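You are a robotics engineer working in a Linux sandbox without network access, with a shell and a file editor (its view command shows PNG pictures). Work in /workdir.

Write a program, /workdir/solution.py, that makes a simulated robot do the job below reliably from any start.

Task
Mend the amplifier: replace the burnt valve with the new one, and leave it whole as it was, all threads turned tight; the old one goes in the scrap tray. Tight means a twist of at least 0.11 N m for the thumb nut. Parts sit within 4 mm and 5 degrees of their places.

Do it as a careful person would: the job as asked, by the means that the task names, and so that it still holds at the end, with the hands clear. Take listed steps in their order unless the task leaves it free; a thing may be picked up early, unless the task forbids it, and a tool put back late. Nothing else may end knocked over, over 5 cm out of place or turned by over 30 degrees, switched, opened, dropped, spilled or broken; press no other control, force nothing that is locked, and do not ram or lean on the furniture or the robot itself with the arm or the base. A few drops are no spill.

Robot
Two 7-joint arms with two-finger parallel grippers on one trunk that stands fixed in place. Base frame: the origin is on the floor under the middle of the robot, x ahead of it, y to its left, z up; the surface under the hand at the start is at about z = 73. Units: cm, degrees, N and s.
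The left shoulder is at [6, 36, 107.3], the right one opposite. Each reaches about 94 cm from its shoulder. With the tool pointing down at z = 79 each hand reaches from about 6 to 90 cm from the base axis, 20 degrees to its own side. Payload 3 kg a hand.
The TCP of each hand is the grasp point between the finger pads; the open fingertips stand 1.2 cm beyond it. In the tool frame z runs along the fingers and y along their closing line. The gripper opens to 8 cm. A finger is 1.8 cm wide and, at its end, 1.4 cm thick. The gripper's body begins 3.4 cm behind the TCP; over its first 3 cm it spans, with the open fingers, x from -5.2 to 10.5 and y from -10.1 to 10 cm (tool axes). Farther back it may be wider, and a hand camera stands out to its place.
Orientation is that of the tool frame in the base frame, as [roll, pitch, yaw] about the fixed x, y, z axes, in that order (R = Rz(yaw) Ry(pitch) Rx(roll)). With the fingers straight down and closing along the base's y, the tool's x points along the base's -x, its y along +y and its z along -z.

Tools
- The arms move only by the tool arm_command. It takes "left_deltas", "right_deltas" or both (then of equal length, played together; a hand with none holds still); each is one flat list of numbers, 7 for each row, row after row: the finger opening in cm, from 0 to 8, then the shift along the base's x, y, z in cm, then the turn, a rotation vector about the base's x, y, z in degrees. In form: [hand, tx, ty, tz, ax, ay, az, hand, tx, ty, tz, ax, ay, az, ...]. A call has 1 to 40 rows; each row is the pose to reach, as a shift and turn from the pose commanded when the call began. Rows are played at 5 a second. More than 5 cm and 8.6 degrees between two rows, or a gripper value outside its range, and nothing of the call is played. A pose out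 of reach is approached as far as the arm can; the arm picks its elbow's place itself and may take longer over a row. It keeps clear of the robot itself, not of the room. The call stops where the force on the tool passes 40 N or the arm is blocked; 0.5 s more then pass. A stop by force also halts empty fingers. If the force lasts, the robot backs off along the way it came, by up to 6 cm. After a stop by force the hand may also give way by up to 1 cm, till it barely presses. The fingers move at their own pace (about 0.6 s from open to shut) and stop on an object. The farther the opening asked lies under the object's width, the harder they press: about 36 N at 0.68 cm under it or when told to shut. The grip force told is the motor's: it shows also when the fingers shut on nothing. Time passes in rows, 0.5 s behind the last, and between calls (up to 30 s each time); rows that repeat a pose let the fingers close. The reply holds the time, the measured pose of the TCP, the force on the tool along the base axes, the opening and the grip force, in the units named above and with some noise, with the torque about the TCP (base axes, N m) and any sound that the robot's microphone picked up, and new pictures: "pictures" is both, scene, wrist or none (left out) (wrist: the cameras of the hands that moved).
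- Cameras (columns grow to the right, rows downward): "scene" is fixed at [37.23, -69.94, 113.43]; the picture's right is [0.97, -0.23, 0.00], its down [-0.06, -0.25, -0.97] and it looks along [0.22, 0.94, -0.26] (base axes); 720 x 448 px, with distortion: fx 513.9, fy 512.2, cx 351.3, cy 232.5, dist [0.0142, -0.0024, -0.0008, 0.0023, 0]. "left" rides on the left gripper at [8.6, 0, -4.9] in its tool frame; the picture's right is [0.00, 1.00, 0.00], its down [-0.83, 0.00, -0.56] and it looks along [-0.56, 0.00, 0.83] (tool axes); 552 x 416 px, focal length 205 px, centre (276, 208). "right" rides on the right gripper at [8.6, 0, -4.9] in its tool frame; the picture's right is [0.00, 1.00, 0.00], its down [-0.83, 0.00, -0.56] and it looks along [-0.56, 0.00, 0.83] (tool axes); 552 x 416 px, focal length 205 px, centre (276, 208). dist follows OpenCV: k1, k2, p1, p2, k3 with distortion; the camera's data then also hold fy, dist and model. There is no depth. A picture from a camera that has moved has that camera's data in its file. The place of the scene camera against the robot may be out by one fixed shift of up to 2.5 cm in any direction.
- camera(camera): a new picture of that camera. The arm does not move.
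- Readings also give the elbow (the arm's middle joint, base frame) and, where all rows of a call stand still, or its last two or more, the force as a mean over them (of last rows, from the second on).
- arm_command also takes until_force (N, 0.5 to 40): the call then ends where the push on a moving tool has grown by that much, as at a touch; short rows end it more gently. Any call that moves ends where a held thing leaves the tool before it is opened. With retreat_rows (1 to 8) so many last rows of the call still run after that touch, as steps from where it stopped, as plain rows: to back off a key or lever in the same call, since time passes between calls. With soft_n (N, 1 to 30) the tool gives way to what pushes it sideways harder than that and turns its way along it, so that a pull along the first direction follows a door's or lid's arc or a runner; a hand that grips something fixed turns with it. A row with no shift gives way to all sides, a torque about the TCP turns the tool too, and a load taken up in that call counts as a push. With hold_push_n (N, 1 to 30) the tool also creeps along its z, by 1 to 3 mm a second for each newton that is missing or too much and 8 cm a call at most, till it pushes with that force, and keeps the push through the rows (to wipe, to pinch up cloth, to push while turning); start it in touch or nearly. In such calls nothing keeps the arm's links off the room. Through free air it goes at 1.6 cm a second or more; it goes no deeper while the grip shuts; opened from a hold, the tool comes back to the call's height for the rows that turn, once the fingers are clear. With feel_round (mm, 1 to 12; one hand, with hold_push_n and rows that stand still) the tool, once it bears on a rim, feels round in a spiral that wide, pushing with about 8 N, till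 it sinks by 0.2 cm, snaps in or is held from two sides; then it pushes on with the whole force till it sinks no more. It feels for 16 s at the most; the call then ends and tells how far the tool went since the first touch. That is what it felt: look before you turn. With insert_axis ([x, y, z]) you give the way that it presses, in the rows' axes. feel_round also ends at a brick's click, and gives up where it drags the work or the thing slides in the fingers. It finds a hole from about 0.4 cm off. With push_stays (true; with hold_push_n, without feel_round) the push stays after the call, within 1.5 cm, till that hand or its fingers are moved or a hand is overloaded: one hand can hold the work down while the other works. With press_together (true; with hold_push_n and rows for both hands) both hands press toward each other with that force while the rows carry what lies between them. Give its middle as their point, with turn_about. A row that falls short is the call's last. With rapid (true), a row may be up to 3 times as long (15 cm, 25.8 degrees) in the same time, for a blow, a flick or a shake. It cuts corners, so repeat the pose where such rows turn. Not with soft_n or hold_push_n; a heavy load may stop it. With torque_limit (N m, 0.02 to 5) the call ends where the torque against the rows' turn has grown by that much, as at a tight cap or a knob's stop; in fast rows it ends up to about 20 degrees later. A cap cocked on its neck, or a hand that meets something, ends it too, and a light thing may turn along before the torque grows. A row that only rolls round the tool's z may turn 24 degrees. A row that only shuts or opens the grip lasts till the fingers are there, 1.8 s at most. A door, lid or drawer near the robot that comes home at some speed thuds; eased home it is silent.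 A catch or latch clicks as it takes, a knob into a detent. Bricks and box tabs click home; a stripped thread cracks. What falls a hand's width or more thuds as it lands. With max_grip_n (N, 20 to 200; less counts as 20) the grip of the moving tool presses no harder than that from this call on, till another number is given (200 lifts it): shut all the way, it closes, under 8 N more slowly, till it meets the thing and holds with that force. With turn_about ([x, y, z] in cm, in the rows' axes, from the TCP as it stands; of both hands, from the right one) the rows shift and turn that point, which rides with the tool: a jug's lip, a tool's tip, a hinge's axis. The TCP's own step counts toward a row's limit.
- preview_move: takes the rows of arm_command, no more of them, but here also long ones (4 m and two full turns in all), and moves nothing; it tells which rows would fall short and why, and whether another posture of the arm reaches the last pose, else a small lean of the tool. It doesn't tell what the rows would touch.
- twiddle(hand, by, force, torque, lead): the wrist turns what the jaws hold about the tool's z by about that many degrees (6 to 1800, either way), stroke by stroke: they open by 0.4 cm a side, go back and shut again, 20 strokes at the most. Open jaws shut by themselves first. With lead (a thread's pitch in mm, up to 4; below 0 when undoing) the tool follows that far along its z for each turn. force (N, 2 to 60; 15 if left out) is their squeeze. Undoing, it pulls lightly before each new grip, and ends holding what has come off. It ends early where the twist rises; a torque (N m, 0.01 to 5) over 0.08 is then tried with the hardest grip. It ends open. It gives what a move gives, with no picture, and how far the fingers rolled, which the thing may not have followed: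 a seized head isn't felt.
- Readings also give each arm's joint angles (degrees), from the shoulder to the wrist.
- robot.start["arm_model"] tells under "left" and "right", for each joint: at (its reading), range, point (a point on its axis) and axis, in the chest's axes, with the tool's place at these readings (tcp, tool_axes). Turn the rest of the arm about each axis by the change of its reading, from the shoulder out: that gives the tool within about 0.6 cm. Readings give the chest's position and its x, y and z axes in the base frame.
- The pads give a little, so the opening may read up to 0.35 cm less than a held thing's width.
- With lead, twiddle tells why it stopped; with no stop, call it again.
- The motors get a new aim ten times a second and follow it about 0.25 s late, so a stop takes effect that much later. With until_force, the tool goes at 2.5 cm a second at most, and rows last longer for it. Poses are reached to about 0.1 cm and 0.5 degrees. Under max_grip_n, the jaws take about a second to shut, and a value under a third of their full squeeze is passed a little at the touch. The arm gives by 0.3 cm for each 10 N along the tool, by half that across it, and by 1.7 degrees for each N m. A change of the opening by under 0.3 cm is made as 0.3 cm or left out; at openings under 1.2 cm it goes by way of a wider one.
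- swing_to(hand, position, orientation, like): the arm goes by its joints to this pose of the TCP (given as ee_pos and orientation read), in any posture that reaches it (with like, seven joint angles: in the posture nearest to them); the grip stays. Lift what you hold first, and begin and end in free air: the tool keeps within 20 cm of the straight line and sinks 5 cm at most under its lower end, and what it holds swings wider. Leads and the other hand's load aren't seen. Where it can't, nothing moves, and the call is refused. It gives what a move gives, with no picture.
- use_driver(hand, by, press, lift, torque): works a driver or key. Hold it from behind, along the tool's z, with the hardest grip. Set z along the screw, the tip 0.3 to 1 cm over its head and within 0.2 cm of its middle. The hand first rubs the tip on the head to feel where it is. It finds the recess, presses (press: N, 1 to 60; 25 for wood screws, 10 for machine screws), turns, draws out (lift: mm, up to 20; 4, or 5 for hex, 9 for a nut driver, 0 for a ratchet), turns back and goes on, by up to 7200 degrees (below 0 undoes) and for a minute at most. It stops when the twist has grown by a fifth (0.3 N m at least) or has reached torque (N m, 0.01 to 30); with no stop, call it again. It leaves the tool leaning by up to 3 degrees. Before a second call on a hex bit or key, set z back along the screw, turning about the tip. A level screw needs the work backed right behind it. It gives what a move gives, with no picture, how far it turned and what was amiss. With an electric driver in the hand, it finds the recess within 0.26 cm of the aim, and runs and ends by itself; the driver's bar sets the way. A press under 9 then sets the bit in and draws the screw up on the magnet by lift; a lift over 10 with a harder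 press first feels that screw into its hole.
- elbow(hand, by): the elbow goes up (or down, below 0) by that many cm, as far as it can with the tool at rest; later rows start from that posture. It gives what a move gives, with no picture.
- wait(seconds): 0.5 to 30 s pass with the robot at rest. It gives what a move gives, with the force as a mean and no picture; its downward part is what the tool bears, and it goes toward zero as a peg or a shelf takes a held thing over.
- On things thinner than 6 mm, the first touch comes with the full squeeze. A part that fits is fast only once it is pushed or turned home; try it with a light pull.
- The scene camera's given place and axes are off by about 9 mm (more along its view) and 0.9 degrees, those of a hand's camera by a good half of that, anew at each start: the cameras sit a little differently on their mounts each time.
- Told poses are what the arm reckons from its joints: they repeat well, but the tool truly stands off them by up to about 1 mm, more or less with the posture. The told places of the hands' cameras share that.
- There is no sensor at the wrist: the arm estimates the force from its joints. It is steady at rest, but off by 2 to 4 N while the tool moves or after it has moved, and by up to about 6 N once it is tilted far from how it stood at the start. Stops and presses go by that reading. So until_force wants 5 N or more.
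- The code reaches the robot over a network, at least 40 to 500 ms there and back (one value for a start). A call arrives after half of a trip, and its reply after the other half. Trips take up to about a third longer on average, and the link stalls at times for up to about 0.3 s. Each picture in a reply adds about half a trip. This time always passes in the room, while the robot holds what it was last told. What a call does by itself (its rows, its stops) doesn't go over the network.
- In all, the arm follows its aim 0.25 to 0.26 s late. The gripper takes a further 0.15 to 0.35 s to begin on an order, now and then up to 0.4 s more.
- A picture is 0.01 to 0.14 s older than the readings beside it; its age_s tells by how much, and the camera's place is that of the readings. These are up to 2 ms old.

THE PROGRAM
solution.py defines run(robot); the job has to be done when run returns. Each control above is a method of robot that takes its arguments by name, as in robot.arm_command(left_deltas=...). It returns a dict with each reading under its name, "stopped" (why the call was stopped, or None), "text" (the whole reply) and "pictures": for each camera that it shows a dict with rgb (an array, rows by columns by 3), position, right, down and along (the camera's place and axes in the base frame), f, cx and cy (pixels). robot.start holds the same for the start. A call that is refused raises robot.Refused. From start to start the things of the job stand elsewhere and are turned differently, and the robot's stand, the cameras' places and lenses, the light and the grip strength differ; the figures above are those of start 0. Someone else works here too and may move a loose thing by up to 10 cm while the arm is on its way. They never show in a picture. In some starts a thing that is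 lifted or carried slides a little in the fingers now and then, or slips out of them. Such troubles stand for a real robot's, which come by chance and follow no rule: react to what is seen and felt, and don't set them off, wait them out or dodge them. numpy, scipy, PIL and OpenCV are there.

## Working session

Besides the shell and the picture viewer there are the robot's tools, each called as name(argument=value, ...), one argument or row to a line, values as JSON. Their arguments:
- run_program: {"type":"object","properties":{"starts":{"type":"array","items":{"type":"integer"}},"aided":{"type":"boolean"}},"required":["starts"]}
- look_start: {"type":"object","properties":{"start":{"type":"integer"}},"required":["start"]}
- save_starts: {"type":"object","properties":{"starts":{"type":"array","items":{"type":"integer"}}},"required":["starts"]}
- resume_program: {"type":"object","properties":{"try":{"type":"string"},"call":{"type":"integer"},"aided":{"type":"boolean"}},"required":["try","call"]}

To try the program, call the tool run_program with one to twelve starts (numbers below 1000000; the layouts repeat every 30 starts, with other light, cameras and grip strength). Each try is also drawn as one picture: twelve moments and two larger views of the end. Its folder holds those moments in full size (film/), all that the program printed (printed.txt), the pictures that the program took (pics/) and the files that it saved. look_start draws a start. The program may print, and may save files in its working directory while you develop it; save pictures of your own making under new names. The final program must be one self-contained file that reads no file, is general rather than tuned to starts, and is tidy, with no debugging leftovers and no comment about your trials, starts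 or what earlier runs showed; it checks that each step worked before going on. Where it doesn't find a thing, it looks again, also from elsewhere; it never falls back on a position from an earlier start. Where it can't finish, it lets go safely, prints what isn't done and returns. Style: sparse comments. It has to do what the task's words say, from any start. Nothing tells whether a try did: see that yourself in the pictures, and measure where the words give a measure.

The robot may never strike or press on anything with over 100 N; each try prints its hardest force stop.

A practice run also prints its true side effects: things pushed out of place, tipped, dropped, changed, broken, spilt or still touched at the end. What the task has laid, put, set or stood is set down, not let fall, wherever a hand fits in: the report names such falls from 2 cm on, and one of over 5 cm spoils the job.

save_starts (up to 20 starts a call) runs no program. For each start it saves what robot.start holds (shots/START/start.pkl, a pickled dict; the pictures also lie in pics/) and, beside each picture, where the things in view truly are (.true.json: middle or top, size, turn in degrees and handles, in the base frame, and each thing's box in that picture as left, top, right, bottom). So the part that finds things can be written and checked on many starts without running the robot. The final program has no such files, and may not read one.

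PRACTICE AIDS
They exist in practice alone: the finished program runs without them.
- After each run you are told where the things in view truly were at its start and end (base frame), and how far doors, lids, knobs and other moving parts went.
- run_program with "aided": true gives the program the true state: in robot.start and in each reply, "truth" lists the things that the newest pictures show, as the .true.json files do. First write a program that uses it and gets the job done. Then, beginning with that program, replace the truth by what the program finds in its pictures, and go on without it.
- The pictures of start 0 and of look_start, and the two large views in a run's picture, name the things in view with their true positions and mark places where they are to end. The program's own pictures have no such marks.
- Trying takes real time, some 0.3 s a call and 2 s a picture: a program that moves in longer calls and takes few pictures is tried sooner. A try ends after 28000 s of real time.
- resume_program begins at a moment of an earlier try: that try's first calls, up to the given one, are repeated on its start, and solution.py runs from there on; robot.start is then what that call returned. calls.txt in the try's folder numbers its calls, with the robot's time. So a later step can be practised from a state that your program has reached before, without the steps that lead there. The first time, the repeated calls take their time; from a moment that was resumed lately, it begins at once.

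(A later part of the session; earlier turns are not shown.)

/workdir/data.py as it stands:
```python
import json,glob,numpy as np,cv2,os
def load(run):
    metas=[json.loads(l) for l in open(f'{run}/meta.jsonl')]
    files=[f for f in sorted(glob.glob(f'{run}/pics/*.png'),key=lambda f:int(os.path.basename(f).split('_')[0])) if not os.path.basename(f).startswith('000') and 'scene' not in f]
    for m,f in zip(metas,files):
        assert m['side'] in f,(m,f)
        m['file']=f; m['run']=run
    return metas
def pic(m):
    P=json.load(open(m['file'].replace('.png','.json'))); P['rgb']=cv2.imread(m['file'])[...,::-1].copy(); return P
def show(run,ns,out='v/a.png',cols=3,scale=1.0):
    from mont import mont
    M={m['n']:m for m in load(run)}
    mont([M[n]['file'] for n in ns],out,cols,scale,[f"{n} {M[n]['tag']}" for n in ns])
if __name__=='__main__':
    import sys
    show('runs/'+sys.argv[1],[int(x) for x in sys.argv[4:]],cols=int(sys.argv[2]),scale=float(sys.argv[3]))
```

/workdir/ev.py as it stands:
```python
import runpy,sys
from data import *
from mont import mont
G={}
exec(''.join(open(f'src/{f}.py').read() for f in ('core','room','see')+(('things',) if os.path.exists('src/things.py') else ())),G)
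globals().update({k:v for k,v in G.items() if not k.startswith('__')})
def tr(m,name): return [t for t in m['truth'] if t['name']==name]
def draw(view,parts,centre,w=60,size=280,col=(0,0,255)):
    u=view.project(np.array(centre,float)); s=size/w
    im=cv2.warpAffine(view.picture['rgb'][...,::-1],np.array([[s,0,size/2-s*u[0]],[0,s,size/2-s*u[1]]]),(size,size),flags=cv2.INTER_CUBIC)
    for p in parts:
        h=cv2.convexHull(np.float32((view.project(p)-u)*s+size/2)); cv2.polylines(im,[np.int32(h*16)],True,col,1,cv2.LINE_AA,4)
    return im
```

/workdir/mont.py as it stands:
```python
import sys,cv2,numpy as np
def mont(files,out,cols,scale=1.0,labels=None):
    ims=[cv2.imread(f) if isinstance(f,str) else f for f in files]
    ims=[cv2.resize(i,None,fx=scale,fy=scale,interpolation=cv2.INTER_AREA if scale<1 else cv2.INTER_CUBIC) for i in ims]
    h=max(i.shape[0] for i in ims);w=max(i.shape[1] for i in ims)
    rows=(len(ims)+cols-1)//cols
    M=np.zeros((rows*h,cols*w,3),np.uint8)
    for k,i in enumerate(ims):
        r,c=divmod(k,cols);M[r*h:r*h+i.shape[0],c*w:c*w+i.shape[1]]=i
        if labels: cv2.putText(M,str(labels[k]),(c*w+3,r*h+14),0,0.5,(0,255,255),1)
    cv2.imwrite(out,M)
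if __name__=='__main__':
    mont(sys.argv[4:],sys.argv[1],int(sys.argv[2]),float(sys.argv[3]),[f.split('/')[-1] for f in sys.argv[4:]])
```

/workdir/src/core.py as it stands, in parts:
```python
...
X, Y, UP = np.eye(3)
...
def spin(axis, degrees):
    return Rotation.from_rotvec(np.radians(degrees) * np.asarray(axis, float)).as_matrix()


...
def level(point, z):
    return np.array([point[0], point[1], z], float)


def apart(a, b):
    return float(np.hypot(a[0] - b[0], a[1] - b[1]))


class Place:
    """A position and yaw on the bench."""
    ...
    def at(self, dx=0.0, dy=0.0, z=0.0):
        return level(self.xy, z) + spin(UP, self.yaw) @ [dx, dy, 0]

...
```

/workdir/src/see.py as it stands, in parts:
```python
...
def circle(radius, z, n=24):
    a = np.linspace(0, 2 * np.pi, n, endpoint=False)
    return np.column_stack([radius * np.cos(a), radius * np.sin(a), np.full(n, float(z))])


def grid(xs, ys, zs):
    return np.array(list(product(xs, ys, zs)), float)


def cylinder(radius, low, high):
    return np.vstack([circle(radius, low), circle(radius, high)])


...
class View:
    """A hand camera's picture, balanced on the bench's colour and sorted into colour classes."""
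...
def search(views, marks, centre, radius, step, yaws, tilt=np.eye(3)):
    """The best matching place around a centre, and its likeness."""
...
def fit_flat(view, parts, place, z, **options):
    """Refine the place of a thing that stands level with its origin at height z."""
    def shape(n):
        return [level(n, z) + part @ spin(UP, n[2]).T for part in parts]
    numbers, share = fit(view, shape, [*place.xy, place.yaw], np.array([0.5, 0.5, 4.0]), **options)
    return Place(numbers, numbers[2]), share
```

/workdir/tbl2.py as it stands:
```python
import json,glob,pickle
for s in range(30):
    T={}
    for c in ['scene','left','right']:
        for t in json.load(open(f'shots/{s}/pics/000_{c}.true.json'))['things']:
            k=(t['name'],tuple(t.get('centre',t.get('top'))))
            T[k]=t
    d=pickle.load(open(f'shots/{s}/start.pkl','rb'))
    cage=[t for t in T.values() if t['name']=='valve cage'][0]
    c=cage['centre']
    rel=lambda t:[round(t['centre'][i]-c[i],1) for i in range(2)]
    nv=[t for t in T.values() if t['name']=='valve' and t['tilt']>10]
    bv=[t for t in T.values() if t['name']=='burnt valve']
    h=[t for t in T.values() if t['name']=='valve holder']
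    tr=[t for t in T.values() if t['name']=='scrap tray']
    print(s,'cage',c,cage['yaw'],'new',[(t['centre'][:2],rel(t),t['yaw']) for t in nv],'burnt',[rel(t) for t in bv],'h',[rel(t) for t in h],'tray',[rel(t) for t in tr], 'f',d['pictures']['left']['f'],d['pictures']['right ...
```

View /workdir/v/a.png

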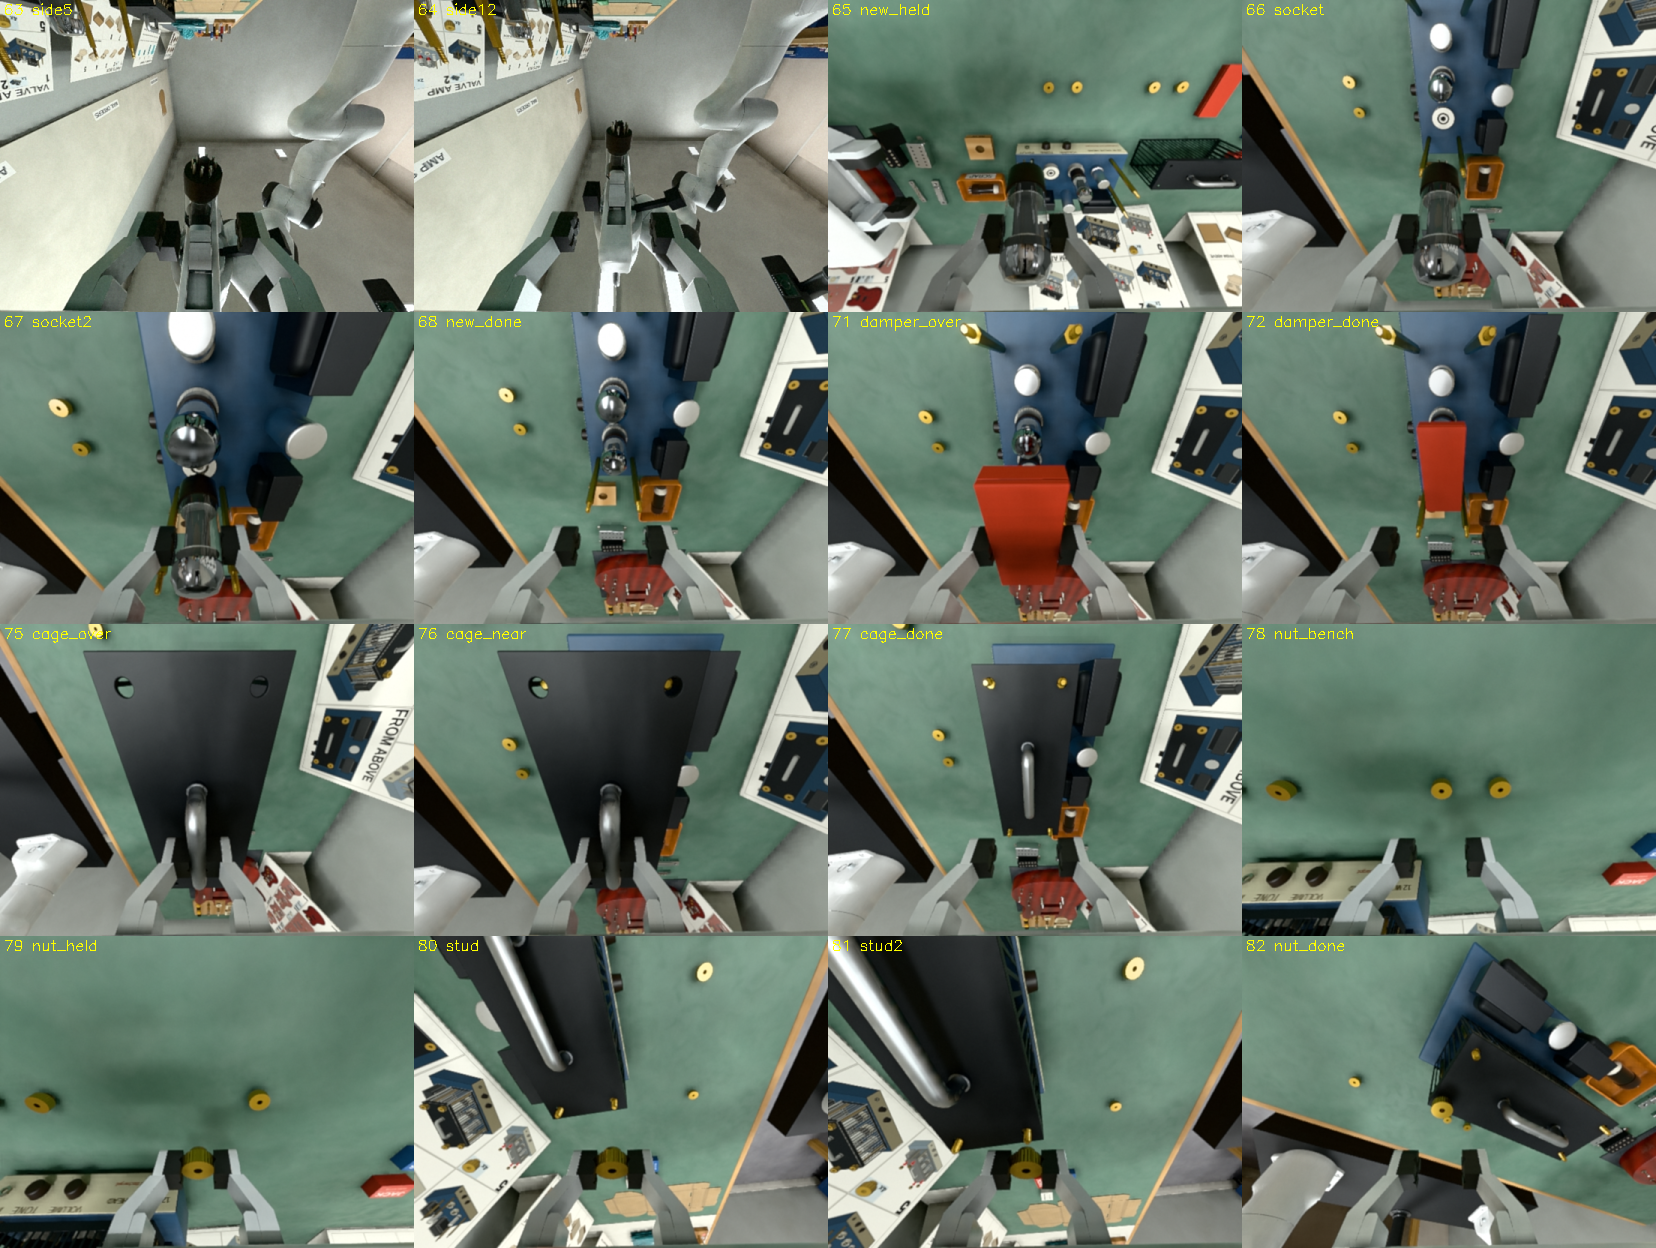

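```bash
cd /workdir; grep -n -B6 -A4 "DROP" runs/015_start19/log.txt | cut -c1-260; tail -12 runs/015_start19/calls.txt | cut -c1-250; echo; grep -n -A4 "damper_bench" runs/015_start10/log.txt | cut -c1-200; python3 tbl2.py | head -40
```

```text
33-25 nut_on thumb nut [61.4, 7.8, 89.5] tool [-0.   0.   6.4] yaw -90.0 tilt 0 gap 3.27 q [  18   20    9  110   -4   51 -127]
34-err [-0.05 -0.01 -0.06]
35-strokes [61.47  7.99 90.82] [-0.2  5.8 -0.1] [ 55.  27. -30. 111.  18.  47.  88.]
36-pull None
37-26 nut_held thumb nut [61.3, 7.6, 95.2] tool [0.2 0.  0.8] yaw -74.0 tilt 0 gap 1.86 q [ 56  22 -32 109  15  52  90]
38-  heard 367.1 stopped in row 7 (left hand): the held thing left the tool; the commanded pose is now the measured one ['heard: thud']
39:DROP [49.34 15.45 95.98] 1.05
40-SETBACK it slipped out of the fingers
41-27 fail valve cage [58.6, -1.0, 85.5] tool [ -0.4 -18.9  10.5] yaw -90.0 tilt 0 gap 1.05 q [ 56  -3 -30 139  -2  43  55]
42-27 fail burnt valve [58.6, -5.6, 83.3] tool [  1.8 -22.9  12.7] yaw -90.0 tilt 0 gap 1.05 q [ 56  -3 -30 139  -2  43  55]
43-27 fail scrap tray [46.2, -12.2, 74.6] tool [ 15.8 -22.8  21.5] yaw 87.0 tilt 0 gap 1.05 q [ 56  -3 -30 139  -2  43  55]
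115 347.1 s arm_command
116 353.1 s arm_command
117 359.1 s arm_command
118 362.3 s arm_command
119 364.1 s arm_command
120 365.1 s arm_command
121 365.2 s camera
122 367.1 s arm_command
123 370.7 s wait
124 370.8 s camera
125 370.9 s camera
126 371.1 s camera

91:69 damper_bench valve damper [52.5, 29.0, 73.7] tool [0.  0.1 9.3] yaw -1.0 tilt 0 gap 5.45 q [ 22  15 -12 142   8  24   3]
92-SETBACK the left hand did not arrive: out of reach
93-70 fail thumb nut [51.5, 20.3, 73.6] tool [ 1.3 -8.7  1.8] yaw -163.0 tilt 0 gap 5.45 q [ 21  28 -10 139  12  14   0]
94-70 fail valve cage [67.6, 27.0, 79.3] tool [-14.7  -1.6  -3.7] yaw -90.0 tilt 0 gap 5.45 q [ 21  28 -10 139  12  14   0]
95-70 fail burnt valve [78.1, -24.0, 74.9] tool [-26.  -52.5  -0.8] yaw 0.0 tilt 92 gap 5.45 q [ 21  28 -10 139  12  14   0]
0 cage [58.6, 9.0, 85.5] -90.0 new [([45.6, -5.2], [-13.0, -14.2], 46.0)] burnt [[0.0, -4.6]] h [[-3.3, -21.5]] tray [[9.7, -23.0]] f 205.4 205.4 False [0.01, 0.02, 107.3]
1 cage [63.6, 19.0, 85.5] -90.0 new [([47.7, -4.8], [-15.9, -23.8], 177.0)] burnt [[0.0, -4.6]] h [[-3.3, -21.5]] tray [] f 205.4 205.4 False [-0.01, -0.01, 107.3]
2 cage [58.6, 9.0, 85.5] -90.0 new [([44.1, -7.9], [-14.5, -16.9], 129.0)] burnt [[0.0, -4.6]] h [] tray [] f 205.4 205.4 False [-0.02, 0.0, 107.31]
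3 cage [58.6, 9.0, 85.5] -90.0 new [([38.2, -0.2], [-20.4, -9.2], 176.0)] burnt [[0.0, -4.6]] h [[-3.3, -21.5]] tray [[9.7, -23.0]] f 205.4 205.4 False [-0.01, -0.02, 107.3]
4 cage [58.6, 9.0, 85.5] -90.0 new [([38.7, -13.5], [-19.9, -22.5], -3.0)] burnt [[0.0, -4.6]] h [[-3.3, -21.5]] tray [[9.7, -23.0]] f 205.4 205.4 False [0.0, -0.02, 107.29]
5 cage [58.6, 9.0, 85.5] -90.0 new [([47.3, -0.7], [-11.3, -9.7], 107.0)] burnt [[0.0, -4.6]] h [[-3.3, -21.5]] tray [[9.7, -23.0]] f 205.4 205.4 False [0.01, -0.0, 107.3]
6 cage [58.6, 19.0, 85.5] -90.0 new [([42.1, 7.0], [-16.5, -12.0], 56.0)] burnt [[0.0, -4.6]] h [[-3.3, -21.5]] tray [[9.7, -23.0]] f 205.4 205.4 False [-0.0, -0.0, 107.31]
7 cage [58.6, 9.0, 85.5] -90.0 new [([43.3, -17.5], [-15.3, -26.5], -167.0)] burnt [[0.0, -4.6]] h [[-3.3, -21.5]] tray [[9.7, -23.0]] f 205.4 205.4 False [0.0, 0.0, 107.3]
8 cage [58.6, 4.0, 85.5] -90.0 new [([45.0, -7.4], [-13.6, -11.4], 120.0)] burnt [[0.0, -4.6]] h [[-3.3, -21.5]] tray [[9.7, -23.0]] f 205.4 205.4 False [-0.01, -0.01, 107.31]
9 cage [58.6, 4.0, 85.5] -90.0 new [([43.1, -15.4], [-15.5, -19.4], 127.0)] burnt [[0.0, -4.6]] h [[-3.3, -21.5]] tray [[9.7, -23.0]] f 205.4 205.4 False [0.01, 0.01, 107.3]
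10 cage [68.6, -1.0, 85.5] -90.0 new [([58.6, -19.1], [-10.0, -18.1], -177.0)] burnt [[0.0, -4.6]] h [[-3.3, -21.5]] tray [] f 205.4 205.4 False [0.02, 0.01, 107.3]
11 cage [58.6, 9.0, 85.5] -90.0 new [([45.5, -11.3], [-13.1, -20.3], -154.0)] burnt [[0.0, -4.6]] h [[-3.3, -21.5]] tray [[9.7, -23.0]] f 205.4 205.4 False [0.01, -0.01, 107.31]
12 cage [58.6, 9.0, 85.5] -90.0 new [([42.4, 9.7], [-16.2, 0.7], -147.0)] burnt [[0.0, -4.6]] h [[-3.3, -21.5]] tray [[9.7, -23.0]] f 205.4 205.4 False [0.01, -0.02, 107.28]
13 cage [58.6, 9.0, 85.5] -90.0 new [([44.3, 12.5], [-14.3, 3.5], -150.0)] burnt [[0.0, -4.6]] h [[-3.3, -21.5]] tray [[9.7, -23.0]] f 205.4 205.4 False [-0.0, -0.0, 107.31]
14 cage [58.6, 9.0, 85.5] -90.0 new [([36.4, -14.4], [-22.2, -23.4], 141.0)] burnt [[0.0, -4.6]] h [[-3.3, -21.5]] tray [[9.7, -23.0]] f 205.4 205.4 False [0.01, -0.01, 107.32]
15 cage [58.6, 9.0, 85.5] -90.0 new [([45.5, -0.7], [-13.1, -9.7], 11.0)] burnt [[0.0, -4.6]] h [[-3.3, -21.5]] tray [[9.7, -23.0]] f 205.4 205.4 False [-0.01, 0.0, 107.29]
16 cage [58.6, 14.0, 85.5] -90.0 new [([47.3, 5.5], [-11.3, -8.5], 130.0)] burnt [[0.0, -4.6]] h [] tray [[9.7, -23.0]] f 205.4 205.4 False [0.01, -0.0, 107.31]
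17 cage [63.6, 14.0, 85.5] -90.0 new [([50.4, 18.6], [-13.2, 4.6], -149.0)] burnt [[0.0, -4.6]] h [[-3.3, -21.5]] tray [[9.7, -23.0]] f 205.4 205.4 False [-0.0, -0.01, 107.31]
18 cage [58.6, 14.0, 85.5] -90.0 new [([41.0, -10.4], [-17.6, -24.4], 137.0)] burnt [[0.0, -4.6]] h [[-3.3, -21.5]] tray [[9.7, -23.0]] f 205.4 205.4 False [0.0, -0.01, 107.31]
19 cage [58.6, -1.0, 85.5] -90.0 new [([66.2, -23.6], [7.6, -22.6], 61.0)] burnt [[0.0, -4.6]] h [[2.5, -26.2]] tray [] f 205.4 205.4 False [-0.01, 0.01, 107.29]
20 cage [58.6, 9.0, 85.5] -90.0 new [([48.0, 1.8], [-10.6, -7.2], 129.0)] burnt [[0.0, -4.6]] h [[-3.3, -21.5]] tray [[9.7, -23.0]] f 205.4 205.4 False [0.01, -0.01, 107.3]
21 cage [63.6, 9.0, 85.5] -90.0 new [([53.8, -20.4], [-9.8, -29.4], 176.0)] burnt [[0.0, -4.6]] h [[-3.3, -21.5]] tray [] f 205.4 205.4 False [0.01, 0.0, 107.31]
22 cage [58.6, 19.0, 85.5] -90.0 new [([41.8, 10.4], [-16.8, -8.6], 153.0)] burnt [[0.0, -4.6]] h [[-3.3, -21.5]] tray [[9.7, -23.0]] f 205.4 205.4 False [0.01, -0.01, 107.29]
23 cage [63.6, -1.0, 85.5] -90.0 new [([51.2, 9.5], [-12.4, 10.5], 114.0)] burnt [[0.0, -4.6]] h [[-3.3, -21.5]] tray [] f 205.4 205.4 False [-0.01, -0.01, 107.29]
24 cage [58.6, 4.0, 85.5] -90.0 new [([41.9, -6.6], [-16.7, -10.6], -178.0)] burnt [[0.0, -4.6]] h [[-3.3, -21.5]] tray [[9.7, -23.0]] f 205.4 205.4 False [-0.0, -0.0, 107.29]
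25 cage [58.6, 4.0, 85.5] -90.0 new [([60.1, -12.7], [1.5, -16.7], -153.0)] burnt [[0.0, -4.6]] h [[-3.3, -21.5]] tray [[9.7, -23.0]] f 205.4 205.4 False [-0.02, 0.02, 107.3]
26 cage [63.6, 9.0, 85.5] -90.0 new [([49.3, 2.9], [-14.3, -6.1], 108.0)] burnt [[0.0, -4.6]] h [] tray [] f 205.4 205.4 False [0.0, 0.01, 107.31]
27 cage [58.6, -1.0, 85.5] -90.0 new [([46.1, -22.4], [-12.5, -21.4], 168.0)] burnt [[0.0, -4.6]] h [[-3.3, -21.5]] tray [[7.0, -22.0]] f 205.4 205.4 False [0.01, 0.02, 107.29]
28 cage [58.6, 9.0, 85.5] -90.0 new [([42.2, -9.2], [-16.4, -18.2], 144.0)] burnt [[0.0, -4.6]] h [[-3.3, -21.5]] tray [[9.7, -23.0]] f 205.4 205.4 False [0.01, -0.0, 107.3]
29 cage [63.6, 14.0, 85.5] -90.0 new [([53.9, -14.6], [-9.7, -28.6], 1.0)] burnt [[0.0, -4.6]] h [[-3.3, -21.5]] tray [] f 205.4 205.4 False [0.0, -0.0, 107.3]
```

```bash
cd /workdir; cat > t4.py <<'E'
from ev import *
import time,pickle
STUDS=grid((-2.8,2.8),(-8.8,8.8),[0])
def around(points,centres): return (centres[:,None]+points).reshape(-1,3)
AMP=[("brass",1,around(circle(0.5,90.2,5),STUDS)),("dark",0.7,grid((-3,-2,2,3),(-6,-3,0,3,6),[88.9])),
     ("blue",0.5,grid((-4,-1,2,5),(-11.6,11.6),[79.3])),("bench",-0.6,grid((-5,0,5),(-11,0,11),[79]))]
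# all starts: the start pictures
for s in range(30):
    st=pickle.load(open(f'shots/{s}/start.pkl','rb'))
    T=[t for c in ('left','right','scene') for t in json.load(open(f'shots/{s}/pics/000_{c}.true.json'))['things'] if t['name']=='valve cage'][0]
    out=[]
    for c in ('left','right'):
        v=View(st['pictures'][c],np.zeros(6)); t0=time.time()
        p,sc=search([v],AMP,[62,5,0],35,0.8,np.arange(-16,17,4.0))
        out.append('%s d=%.1f yaw %.0f s=%.2f t%.1f'%(c,apart(p.xy,T['centre']),p.yaw,sc,time.time()-t0))
    print(s,np.round(st['left_ee_pos']),np.round(st['right_ee_pos']),*out)
E
python3 t4.py
```

```text
0 [ 47.  21. 118.] [ 67. -15. 111.] left d=1.6 yaw 1 s=0.91 t0.2 right d=0.8 yaw -1 s=0.65 t0.2
1 [ 43.  33. 115.] [ 48.  -4. 117.] left d=0.4 yaw 1 s=0.89 t0.2 right d=0.4 yaw -1 s=0.89 t0.2
2 [ 54.  28. 116.] [ 57. -20. 118.] left d=0.3 yaw 2 s=0.91 t0.2 right d=0.2 yaw -1 s=0.90 t0.2
3 [ 46.  24. 114.] [ 58. -19. 112.] left d=0.4 yaw 0 s=0.88 t0.2 right d=0.9 yaw -1 s=0.77 t0.2
4 [ 55.  29. 118.] [ 60. -18. 114.] left d=0.6 yaw 1 s=0.90 t0.2 right d=1.8 yaw 0 s=0.79 t0.2
5 [ 58.  29. 117.] [ 55. -21. 108.] left d=1.3 yaw -1 s=0.82 t0.2 right d=1.2 yaw -3 s=0.59 t0.2
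6 [ 46.  32. 115.] [ 61. -12. 113.] left d=0.2 yaw 0 s=0.88 t0.2 right d=0.9 yaw -1 s=0.65 t0.2
7 [ 55.  30. 110.] [ 62. -16. 116.] left d=0.2 yaw -1 s=0.88 t0.2 right d=0.9 yaw 1 s=0.82 t0.2
8 [ 50.  22. 116.] [ 49. -21. 108.] left d=0.4 yaw 0 s=0.90 t0.2 right d=1.8 yaw -1 s=0.76 t0.2
9 [ 52.  19. 117.] [ 52. -21. 116.] left d=0.3 yaw 0 s=0.91 t0.2 right d=1.2 yaw 0 s=0.93 t0.2
10 [ 65.  17. 117.] [ 49. -23. 114.] left d=0.9 yaw 0 s=0.91 t0.2 right d=0.6 yaw 0 s=0.89 t0.2
11 [ 50.  23. 113.] [ 49. -20. 108.] left d=0.6 yaw 1 s=0.91 t0.2 right d=0.7 yaw 0 s=0.74 t0.2
12 [ 59.  35. 113.] [ 59. -13. 116.] left d=0.6 yaw 0 s=0.79 t0.2 right d=0.8 yaw 1 s=0.87 t0.2
13 [ 52.  33. 109.] [ 54. -15. 109.] left d=1.1 yaw 0 s=0.88 t0.2 right d=0.8 yaw -1 s=0.88 t0.2
14 [ 58.  24. 117.] [ 65. -15. 116.] left d=0.3 yaw 0 s=0.88 t0.2 right d=2.2 yaw 2 s=0.68 t0.2
15 [ 53.  23. 118.] [ 56. -25. 112.] left d=1.1 yaw 1 s=0.91 t0.2 right d=0.7 yaw -1 s=0.63 t0.2
16 [ 62.  32. 116.] [ 67. -16. 117.] left d=0.4 yaw -2 s=0.82 t0.2 right d=1.1 yaw -3 s=0.62 t0.2
17 [ 48.  25. 112.] [ 63. -20. 110.] left d=1.3 yaw -1 s=0.92 t0.2 right d=0.5 yaw -6 s=0.56 t0.2
18 [ 56.  37. 114.] [ 62. -14. 114.] left d=1.2 yaw 0 s=0.88 t0.2 right d=0.8 yaw 2 s=0.71 t0.2
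19 [ 53.  16. 117.] [ 59. -29. 115.] left d=1.1 yaw 1 s=0.91 t0.2 right d=0.6 yaw 2 s=0.81 t0.2
20 [ 47.  24. 112.] [ 52. -12. 115.] left d=1.5 yaw 1 s=0.88 t0.2 right d=1.0 yaw -1 s=0.90 t0.2
21 [ 53.  33. 112.] [ 56. -17. 116.] left d=0.3 yaw 1 s=0.88 t0.2 right d=0.9 yaw -1 s=0.93 t0.2
22 [ 56.  38. 112.] [ 64.  -7. 113.] left d=1.2 yaw 0 s=0.88 t0.2 right d=0.6 yaw 1 s=0.66 t0.2
23 [ 56.  21. 113.] [ 49. -25. 117.] left d=1.1 yaw -1 s=0.91 t0.2 right d=0.6 yaw 0 s=0.88 t0.2
24 [ 58.  26. 112.] [ 52. -28. 115.] left d=0.9 yaw -1 s=0.88 t0.2 right d=1.5 yaw -1 s=0.90 t0.2
25 [ 59.  27. 113.] [ 53. -28. 109.] left d=0.6 yaw -1 s=0.88 t0.2 right d=0.9 yaw -0 s=0.65 t0.2
26 [ 59.  31. 109.] [ 60. -25. 118.] left d=1.3 yaw 1 s=0.91 t0.2 right d=1.8 yaw -1 s=0.89 t0.2
27 [ 60.  15. 117.] [ 52. -25. 109.] left d=0.2 yaw -1 s=0.86 t0.2 right d=0.7 yaw -1 s=0.91 t0.2
28 [ 60.  26. 115.] [ 60. -16. 117.] left d=0.9 yaw -0 s=0.82 t0.2 right d=1.2 yaw 1 s=0.85 t0.2
29 [ 57.  31. 113.] [ 59.  -9. 118.] left d=0.1 yaw 1 s=0.90 t0.2 right d=0.9 yaw -1 s=0.89 t0.2
```

```bash
cd /workdir; cat > t5.py <<'E'
from ev import *
STUDS=grid((-2.8,2.8),(-8.8,8.8),[0])
def posts(n): return [Place(n,n[2]).at(*s[:2])+p for s in STUDS for p in (cylinder(0.37,83,88.7),)]
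def studs(n): return [Place(n,n[2]).at(*s[:2])+cylinder(0.2,88.9,89.9) for s in STUDS]
ims=[]
for r in ('015_start0','015_start10','015_start25'):
  M=load('runs/'+r); C=np.array(tr(M[0],'valve cage')[0]['centre'])
  for m in M:
    if m['tag'] in ('damper_on','damper_held','valves','burnt','burnt_held','new_held','socket','new_done','damper_over','damper_done','cage_on','cage_done','stud','stud2','nut_held','tray'):
        v=View(pic(m),np.load(f"runs/{r}/mount_{m['side']}.npy"))
        out=[]
        for shape in ((studs,) if m['tag'] in ('cage_on','cage_done','stud','stud2','nut_held') else (posts,lambda n:posts(n)+studs(n))):
          for col in (None,'brass'):
            n,sh=fit(v,shape,[C[0]+.1,C[1]-.1,0.5],np.array([.5,.5,3]),colour=col)
            out.append('%5.2f %5.2f %5.1f (%.2f)'%(*(n[:2]-C[:2]),n[2],sh))
        if r!='015_start25' or m['tag']!='nut_held': print(r[9:],m['n'],m['tag'].ljust(11),' | '.join(out))
        if r=='015_start0' and m['n'] in (35,39,40,77,80,81):
            for s in STUDS[[0,3]]: ims.append(draw(v,posts([*C[:2],0])+studs([*C[:2],0]),level(C,88)+s,w=70))
mont(ims,'v/a.png',6)
E
python3 t5.py
```

```text
0 8 nut_held     0.00 -0.12   0.3 (0.58) |  0.17 -0.02   0.0 (0.27)
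0 12 nut_held    -0.01 -0.05   0.6 (0.58) |  0.02 -0.05   0.7 (0.47)
0 22 nut_held     0.11 -0.14   1.4 (0.42) | -0.12 -0.06  -0.5 (0.30)
0 26 nut_held     0.10 -0.20   0.9 (0.55) | -0.14 -0.11  -1.1 (0.50)
0 29 cage_on     -0.04 -0.07  -0.5 (0.53) |  0.01 -0.02  -0.5 (0.38)
0 34 damper_on   -0.06 -0.16  -0.4 (0.42) | -0.01 -0.06  -0.3 (0.28) | -0.04 -0.13  -0.4 (0.41) | -0.01 -0.07  -0.3 (0.32)
0 35 damper_on   -0.06 -0.16  -0.4 (0.40) | -0.02 -0.06  -0.3 (0.30) | -0.05 -0.13  -0.4 (0.43) | -0.02 -0.06  -0.2 (0.33)
0 36 damper_held  0.31 -0.09   1.4 (0.14) |  0.26 -0.07   1.0 (0.09) | -0.01 -0.13  -0.2 (0.19) | -0.00 -0.10  -0.0 (0.08)
0 39 valves       0.00 -0.08  -0.0 (0.55) | -0.02 -0.13  -0.2 (0.38) | -0.02 -0.07  -0.0 (0.58) | -0.03 -0.07  -0.5 (0.35)
0 40 burnt        0.44 -0.13  -2.9 (0.59) | -0.23 -0.25   1.1 (0.37) |  0.01  0.00  -0.2 (0.54) | -0.09  0.07   0.5 (0.34)
0 41 burnt_held  -0.02 -0.14  -0.1 (0.56) | -0.27 -0.21   1.0 (0.21) |  0.06  0.00  -0.6 (0.54) |  0.08 -0.05  -0.8 (0.28)
0 42 burnt_held  -0.38 -0.51   1.2 (0.41) | -0.03  0.01  -1.5 (0.21) | -0.24 -0.32   0.7 (0.38) |  0.16 -0.04   1.3 (0.18)
0 48 tray         0.39 -0.29  -1.7 (0.25) |  0.41 -0.26  -2.3 (0.14) |  0.14 -0.12   0.4 (0.22) | -0.12 -0.12   0.5 (0.49)
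0 65 new_held     0.02 -0.13   0.3 (0.47) | -0.52 -0.39  -1.6 (0.23) | -0.31 -0.32   0.1 (0.50) |  0.09 -0.10   1.0 (0.20)
0 66 socket      -0.04 -0.22  -0.1 (0.52) | -0.28 -0.38   1.5 (0.13) | -0.08 -0.18  -0.1 (0.56) | -0.58  0.13   3.3 (0.27)
0 68 new_done    -0.27 -0.04   1.2 (0.55) |  0.08 -0.17  -0.7 (0.37) |  0.07  0.02  -0.8 (0.52) | -0.05  0.06   0.3 (0.36)
0 70 damper_held -0.10  0.24   1.0 (0.30) |  0.14 -0.03   0.1 (0.30) | -0.10  0.24   1.0 (0.30) |  0.14 -0.03   0.1 (0.30)
0 71 damper_over  0.35 -0.12   1.6 (0.15) |  0.25 -0.14   1.1 (0.09) |  0.19 -0.12   0.6 (0.16) |  0.04 -0.12   0.1 (0.10)
0 72 damper_done -0.00 -0.07  -0.5 (0.49) |  0.03 -0.06  -0.4 (0.30) | -0.00 -0.11  -0.6 (0.47) | -0.01 -0.08  -0.3 (0.31)
0 77 cage_done   -0.05 -0.00  -0.2 (0.66) | -0.03  0.06  -0.6 (0.49)
0 79 nut_held     0.10 -0.10   0.5 (0.00) |  0.10 -0.10   0.5 (0.00)
0 80 stud         0.01 -0.10   0.6 (0.65) |  0.06 -0.07   0.0 (0.48)
0 81 stud2        0.04 -0.25   0.8 (0.64) | -0.09 -0.30   0.2 (0.68)
0 84 nut_held     0.10 -0.10   0.5 (0.00) |  0.10 -0.10   0.5 (0.00)
0 85 stud         0.01 -0.16   0.5 (0.47) |  0.07 -0.06   0.4 (0.40)
0 86 stud2        0.08  0.01   0.8 (0.47) | -0.40 -0.12  -2.3 (0.38)
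0 89 nut_held     0.10 -0.10   0.5 (0.00) |  0.10 -0.10   0.5 (0.00)
0 90 stud         0.12 -0.10   0.5 (0.44) | -0.03 -0.09  -0.2 (0.45)
0 91 stud2        0.04 -0.15   0.3 (0.47) |  0.03 -0.08   0.2 (0.43)
0 94 nut_held     0.10 -0.10   0.5 (0.00) |  0.10 -0.10   0.5 (0.00)
0 95 stud        -0.03 -0.12   0.1 (0.40) | -0.04 -0.09   0.3 (0.33)
0 96 stud2        0.09 -0.16  -0.1 (0.33) |  0.09 -0.17   0.9 (0.23)
10 8 nut_held     0.06 -0.04   0.0 (0.57) |  0.01  0.03  -0.1 (0.37)
10 12 nut_held    -0.02 -0.07  -0.1 (0.60) |  0.05 -0.09   0.2 (0.52)
10 22 nut_held    -0.23 -0.01  -2.1 (0.42) |  0.19 -0.15   0.0 (0.47)
10 26 nut_held     0.54 -0.09   3.0 (0.55) |  0.07 -0.27   0.0 (0.40)
10 29 cage_on      0.04 -0.04  -0.8 (0.58) | -0.02  0.05   0.2 (0.45)
10 34 damper_on   -0.02 -0.08  -0.1 (0.44) | -0.03 -0.07   0.0 (0.28) |  0.03 -0.05  -0.1 (0.41) |  0.04 -0.05  -0.3 (0.32)
10 35 damper_on    0.01 -0.08   0.0 (0.47) | -0.02 -0.08   0.1 (0.29) |  0.05 -0.05  -0.1 (0.40) |  0.05 -0.06  -0.3 (0.33)
10 36 damper_held  0.09 -0.07   0.3 (0.24) |  0.14 -0.09   0.5 (0.06) |  0.19 -0.08   0.7 (0.21) |  0.12 -0.06   0.1 (0.09)
10 39 valves       0.07 -0.04  -0.3 (0.55) |  0.07 -0.05  -0.6 (0.47) |  0.06 -0.03  -0.4 (0.54) |  0.07 -0.04  -0.7 (0.46)
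10 40 burnt        0.09 -0.02  -0.3 (0.52) | -0.42 -0.08   2.5 (0.45) |  0.17 -0.01  -1.0 (0.53) | -0.05  0.00   0.2 (0.44)
10 41 burnt_held   0.23  0.01  -1.0 (0.57) |  0.12 -0.07  -1.0 (0.31) |  0.20 -0.00  -0.9 (0.52) | -0.02  0.02  -0.0 (0.39)
10 42 burnt_held  -0.24 -0.14   0.4 (0.36) |  0.24 -0.23  -1.4 (0.20) | -0.35 -0.06  -0.7 (0.27) |  0.22 -0.24  -1.4 (0.13)
10 48 tray        -0.03  0.02   0.2 (0.55) |  0.14  0.06   0.6 (0.14) |  0.11 -0.03  -0.7 (0.51) |  1.48  0.16  -8.6 (0.14)
10 65 new_held    -0.23 -0.12  -0.2 (0.35) |  0.27 -0.17  -1.5 (0.17) | -0.42  0.02  -1.4 (0.30) |  0.27 -0.17  -1.5 (0.10)
10 66 socket      -0.03  0.01   0.2 (0.65) |  0.55 -0.16  -3.8 (0.28) |  0.06  0.01  -0.1 (0.56) |  0.08  0.07  -0.7 (0.33)
10 68 new_done    -0.09  0.05   0.7 (0.52) | -0.04 -0.10   0.2 (0.40) | -0.20  0.06   1.2 (0.50) |  0.07 -0.04  -0.4 (0.44)
25 29 cage_on      0.08 -0.02  -0.3 (0.55) |  0.09  0.05   0.2 (0.50)
25 34 damper_on    0.03 -0.11  -0.3 (0.49) |  0.10 -0.05  -0.1 (0.29) |  0.04 -0.10  -0.3 (0.51) |  0.10 -0.02  -0.1 (0.35)
25 35 damper_on    0.02 -0.11  -0.3 (0.48) |  0.09 -0.05  -0.1 (0.30) |  0.03 -0.10  -0.3 (0.50) |  0.07 -0.04  -0.0 (0.34)
25 36 damper_held  0.07 -0.11  -0.1 (0.23) |  0.17 -0.12   0.7 (0.02) |  0.03 -0.10  -0.3 (0.19) |  0.09 -0.07  -0.1 (0.06)
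25 39 valves       0.08 -0.19   0.8 (0.39) |  0.03 -0.19   0.4 (0.40) |  0.06 -0.03  -0.1 (0.44) |  0.00 -0.04  -0.3 (0.39)
25 40 burnt       -0.08  0.02   0.7 (0.54) | -0.56 -0.21   3.8 (0.37) |  0.68  0.03  -4.2 (0.52) |  0.02  0.06  -0.0 (0.38)
25 41 burnt_held   0.17 -0.07  -0.4 (0.63) | -0.36  0.07   3.0 (0.27) | -0.00  0.04   0.7 (0.57) |  0.04  0.02   0.1 (0.32)
25 42 burnt_held  -0.09 -0.05  -0.1 (0.64) |  0.10 -0.06   0.4 (0.57) | -0.05 -0.15   1.1 (0.55) | -0.02 -0.06  -0.2 (0.49)
25 48 tray        -0.81 -0.39   6.0 (0.35) | -0.44 -0.05   3.1 (0.55) | -1.34 -0.67   9.5 (0.40) | -0.21 -0.11   1.6 (0.42)
25 81 new_held    -0.12 -0.04  -0.2 (0.61) |  0.14 -0.04   0.3 (0.58) | -0.19 -0.07  -0.2 (0.54) | -0.00 -0.04  -0.1 (0.49)
25 82 socket      -0.15  0.08   1.6 (0.55) |  0.02 -0.11   0.3 (0.24) | -0.08  0.15   1.1 (0.50) | -0.00  0.06   0.5 (0.33)
25 84 new_done    -0.58  0.08   3.6 (0.51) | -0.14 -0.08   1.4 (0.36) |  0.03 -0.00   0.1 (0.54) |  0.10  0.07  -0.3 (0.39)
25 86 damper_held  0.10 -0.10   0.5 (0.00) |  0.10 -0.10   0.5 (0.00) |  0.10 -0.10   0.5 (0.00) |  0.10 -0.10   0.5 (0.00)
25 87 damper_over  0.02 -0.09  -0.3 (0.22) |  0.10 -0.09   0.2 (0.04) | -0.04 -0.09  -0.5 (0.18) |  0.09 -0.07  -0.0 (0.04)
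25 88 damper_done  0.02 -0.09  -0.2 (0.47) |  0.08 -0.04  -0.0 (0.26) |  0.03 -0.09  -0.2 (0.44) |  0.10  0.07  -0.2 (0.33)
25 93 cage_done    0.05 -0.04  -0.3 (0.46) |  0.07  0.04  -0.0 (0.80)
25 96 stud         0.09 -0.03  -0.2 (0.53) |  0.16 -0.02   0.3 (0.47)
25 97 stud2        0.07 -0.05  -0.1 (0.43) |  0.40 -0.11   2.0 (0.38)
25 101 stud        -0.00 -0.16  -0.1 (0.41) | -0.02 -0.16   0.0 (0.47)
25 102 stud2        0.24 -0.17   1.0 (0.49) | -0.20 -0.09  -1.6 (0.44)
25 106 stud         0.04  0.02   0.3 (0.45) | -0.05  0.13   0.3 (0.40)
25 107 stud2        0.01 -0.00   0.6 (0.42) |  0.08 -0.02  -0.0 (0.23)
```

View /workdir/v/a.png

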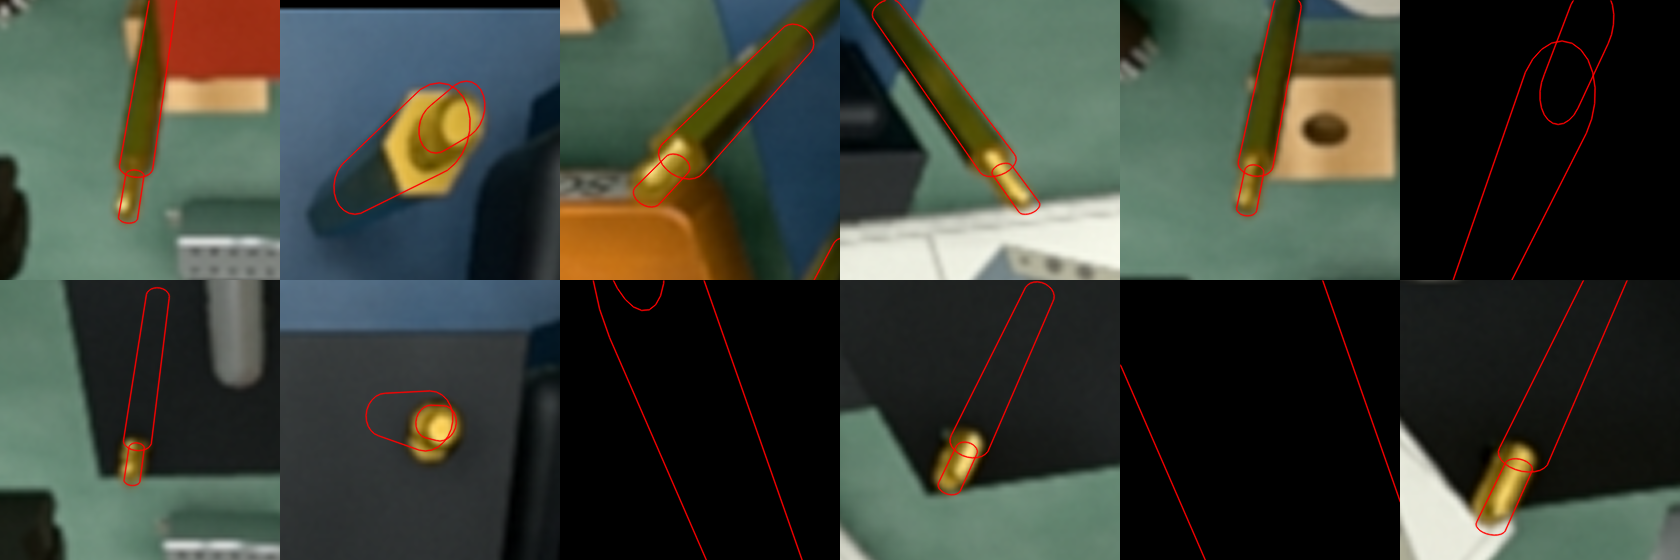

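```bash
cd /workdir; cat > t5.py <<'E'
from ev import *
STUDS=grid((-2.8,2.8),(-8.8,8.8),[0])
def hexa(r,a,lo,hi): return np.vstack([circle(r,lo,6),circle(r,hi,6)])@spin(UP,a).T
ims=[]
for r in ('015_start0','015_start10','015_start25'):
  M=load('runs/'+r); C=np.array(tr(M[0],'valve cage')[0]['centre'])
  for m in M:
    if m['tag'] in ('damper_on','valves','damper_done','cage_on','cage_done','stud') and m['n']!=34:
        v=View(pic(m),np.load(f"runs/{r}/mount_{m['side']}.npy"))
        out=[]
        caged=m['tag'] in ('cage_on','cage_done','stud')
        for parts in ([cylinder(.25,88.75,89.9)],[cylinder(.25,88.9,89.9)],[cylinder(.28,88.8,89.9)]) if caged else ([cylinder(.25,88.7,89.9),hexa(.46,0,81,88.7)],[cylinder(.25,88.7,89.9),hexa(.46,30,81,88.7)],[cylinder(.25,88.7,89.9),cylinder(.42,81,88.7)]):
            P=[p+s for s in STUDS for p in parts]
            for e in (.15,-.15):
              p,sh=fit_flat(v,P,Place([C[0]+e,C[1]-e],3*e),0)
              out.append('%5.2f %5.2f %4.1f (%.2f)'%(*(p.xy-C[:2]),p.yaw,sh))
        print(r[9:],m['n'],m['tag'].ljust(11),'|'.join(out))
E
python3 t5.py
```

```text
0 29 cage_on      0.02 -0.19 -0.5 (0.52)|-0.02 -0.01 -0.1 (0.40)| 0.07 -0.05 -0.7 (0.44)|-0.06  0.01  0.0 (0.46)| 0.03 -0.18 -0.4 (0.50)|-0.03 -0.02  0.1 (0.54)
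0 35 damper_on   -0.03 -0.09 -0.1 (0.52)|-0.08  0.08  0.3 (0.38)|-0.03 -0.08 -0.2 (0.50)|-0.05  0.00  0.1 (0.41)|-0.04 -0.08 -0.1 (0.47)|-0.06  0.04  0.1 (0.37)
0 39 valves      -0.04 -0.14  0.1 (0.62)|-0.05 -0.13  0.0 (0.63)| 0.01 -0.16  0.4 (0.51)|-0.06 -0.11 -0.1 (0.57)|-0.02 -0.15  0.3 (0.60)|-0.04 -0.05 -0.4 (0.58)
0 72 damper_done -0.02 -0.10 -0.2 (0.53)|-0.05  0.06  0.2 (0.38)|-0.01 -0.10 -0.2 (0.49)|-0.05  0.02  0.1 (0.41)|-0.02 -0.10 -0.2 (0.49)|-0.07  0.04  0.2 (0.39)
0 77 cage_done    0.07 -0.14 -0.9 (0.48)| 0.02  0.02 -0.1 (0.53)| 0.09 -0.10 -1.0 (0.50)|-0.03  0.03 -0.2 (0.61)| 0.07 -0.14 -0.7 (0.50)| 0.02  0.05 -0.1 (0.53)
0 80 stud         0.16 -0.12  1.2 (0.68)|-0.10 -0.04 -0.5 (0.55)|-0.03 -0.16  0.1 (0.75)|-0.05 -0.17  0.0 (0.75)| 0.16 -0.16  1.2 (0.68)|-0.07 -0.06 -0.4 (0.52)
0 85 stud         0.07 -0.21  0.7 (0.54)|-0.43  0.11 -1.9 (0.45)| 0.02 -0.21  0.5 (0.54)|-0.69  0.04 -4.0 (0.67)| 0.02 -0.24  0.4 (0.57)|-0.44  0.06 -2.6 (0.45)
0 90 stud         0.09 -0.15  0.1 (0.39)|-0.15 -0.00 -0.0 (0.41)| 0.22 -0.14 -0.8 (0.40)|-0.10 -0.03 -0.1 (0.57)| 0.03 -0.18  0.2 (0.42)|-0.13  0.03 -0.1 (0.37)
0 95 stud         0.01 -0.17 -0.4 (0.48)|-0.26  0.39  0.5 (0.32)| 0.14 -0.18 -0.7 (0.47)|-0.04  0.07  0.3 (0.53)| 0.06 -0.22 -0.3 (0.50)|-0.11  0.32  0.3 (0.42)
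10 29 cage_on      0.08 -0.13 -0.7 (0.56)| 0.05  0.05 -0.3 (0.47)| 0.07 -0.09 -0.7 (0.49)| 0.05  0.05 -0.4 (0.54)| 0.09 -0.14 -0.6 (0.50)|-0.25  0.16 -0.3 (0.31)
10 35 damper_on    0.08 -0.07 -0.5 (0.58)|-0.15  0.06 -0.6 (0.30)| 0.07 -0.07 -0.4 (0.54)|-0.14  0.13 -0.5 (0.29)| 0.07 -0.07 -0.4 (0.53)| 0.00  0.11  0.1 (0.35)
10 39 valves       0.04 -0.08 -0.3 (0.68)|-0.06 -0.01 -0.1 (0.39)| 0.04 -0.08 -0.4 (0.61)| 0.02 -0.04 -0.4 (0.52)| 0.05 -0.07 -0.4 (0.68)|-0.10  0.09 -0.3 (0.35)
25 29 cage_on      0.12 -0.07 -0.3 (0.55)|-0.19  0.09 -1.4 (0.35)| 0.13 -0.04 -0.2 (0.46)| 0.05  0.10  0.1 (0.61)| 0.11 -0.07 -0.2 (0.58)|-0.21  0.06 -1.5 (0.38)
25 35 damper_on    0.05 -0.01 -0.1 (0.70)| 0.02  0.08  0.2 (0.58)| 0.05 -0.02 -0.1 (0.61)| 0.00  0.09  0.3 (0.57)| 0.06 -0.01 -0.1 (0.61)| 0.01  0.11  0.2 (0.50)
25 39 valves       0.06 -0.11  0.5 (0.66)| 0.02  0.05 -0.4 (0.64)| 0.09 -0.12  0.7 (0.58)| 0.02  0.04 -0.4 (0.57)| 0.07 -0.09  0.5 (0.63)| 0.02  0.07 -0.4 (0.57)
25 88 damper_done  0.05  0.01 -0.1 (0.65)|-0.02  0.17  0.4 (0.61)| 0.05 -0.01 -0.1 (0.57)|-0.01  0.12  0.3 (0.63)| 0.05  0.00 -0.1 (0.59)|-0.02  0.13  0.4 (0.55)
25 93 cage_done    0.07 -0.12 -0.2 (0.72)|-0.18  0.05 -1.5 (0.40)| 0.07 -0.11 -0.1 (0.59)| 0.06  0.08 -0.1 (0.66)| 0.07 -0.11 -0.2 (0.66)|-0.25  0.06 -1.5 (0.33)
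25 96 stud         0.10 -0.09  0.1 (0.50)|-0.54  0.19 -2.4 (0.15)| 0.10 -0.09  0.1 (0.50)|-0.47  0.12 -1.8 (0.20)| 0.08 -0.11  0.0 (0.47)|-0.53  0.20 -2.2 (0.18)
25 101 stud         0.40 -0.11  2.0 (0.50)|-0.42  0.19 -2.2 (0.48)| 0.22 -0.16  0.9 (0.53)|-0.34  0.19 -1.8 (0.53)| 0.54 -0.08  2.8 (0.47)|-0.40  0.16 -2.3 (0.45)
25 106 stud         0.17 -0.02 -0.3 (0.34)|-0.07  0.16 -0.2 (0.35)| 0.06  0.05  0.0 (0.39)|-0.05  0.10 -0.1 (0.46)| 0.09 -0.04  0.4 (0.28)|-0.05  0.18 -0.4 (0.43)
```

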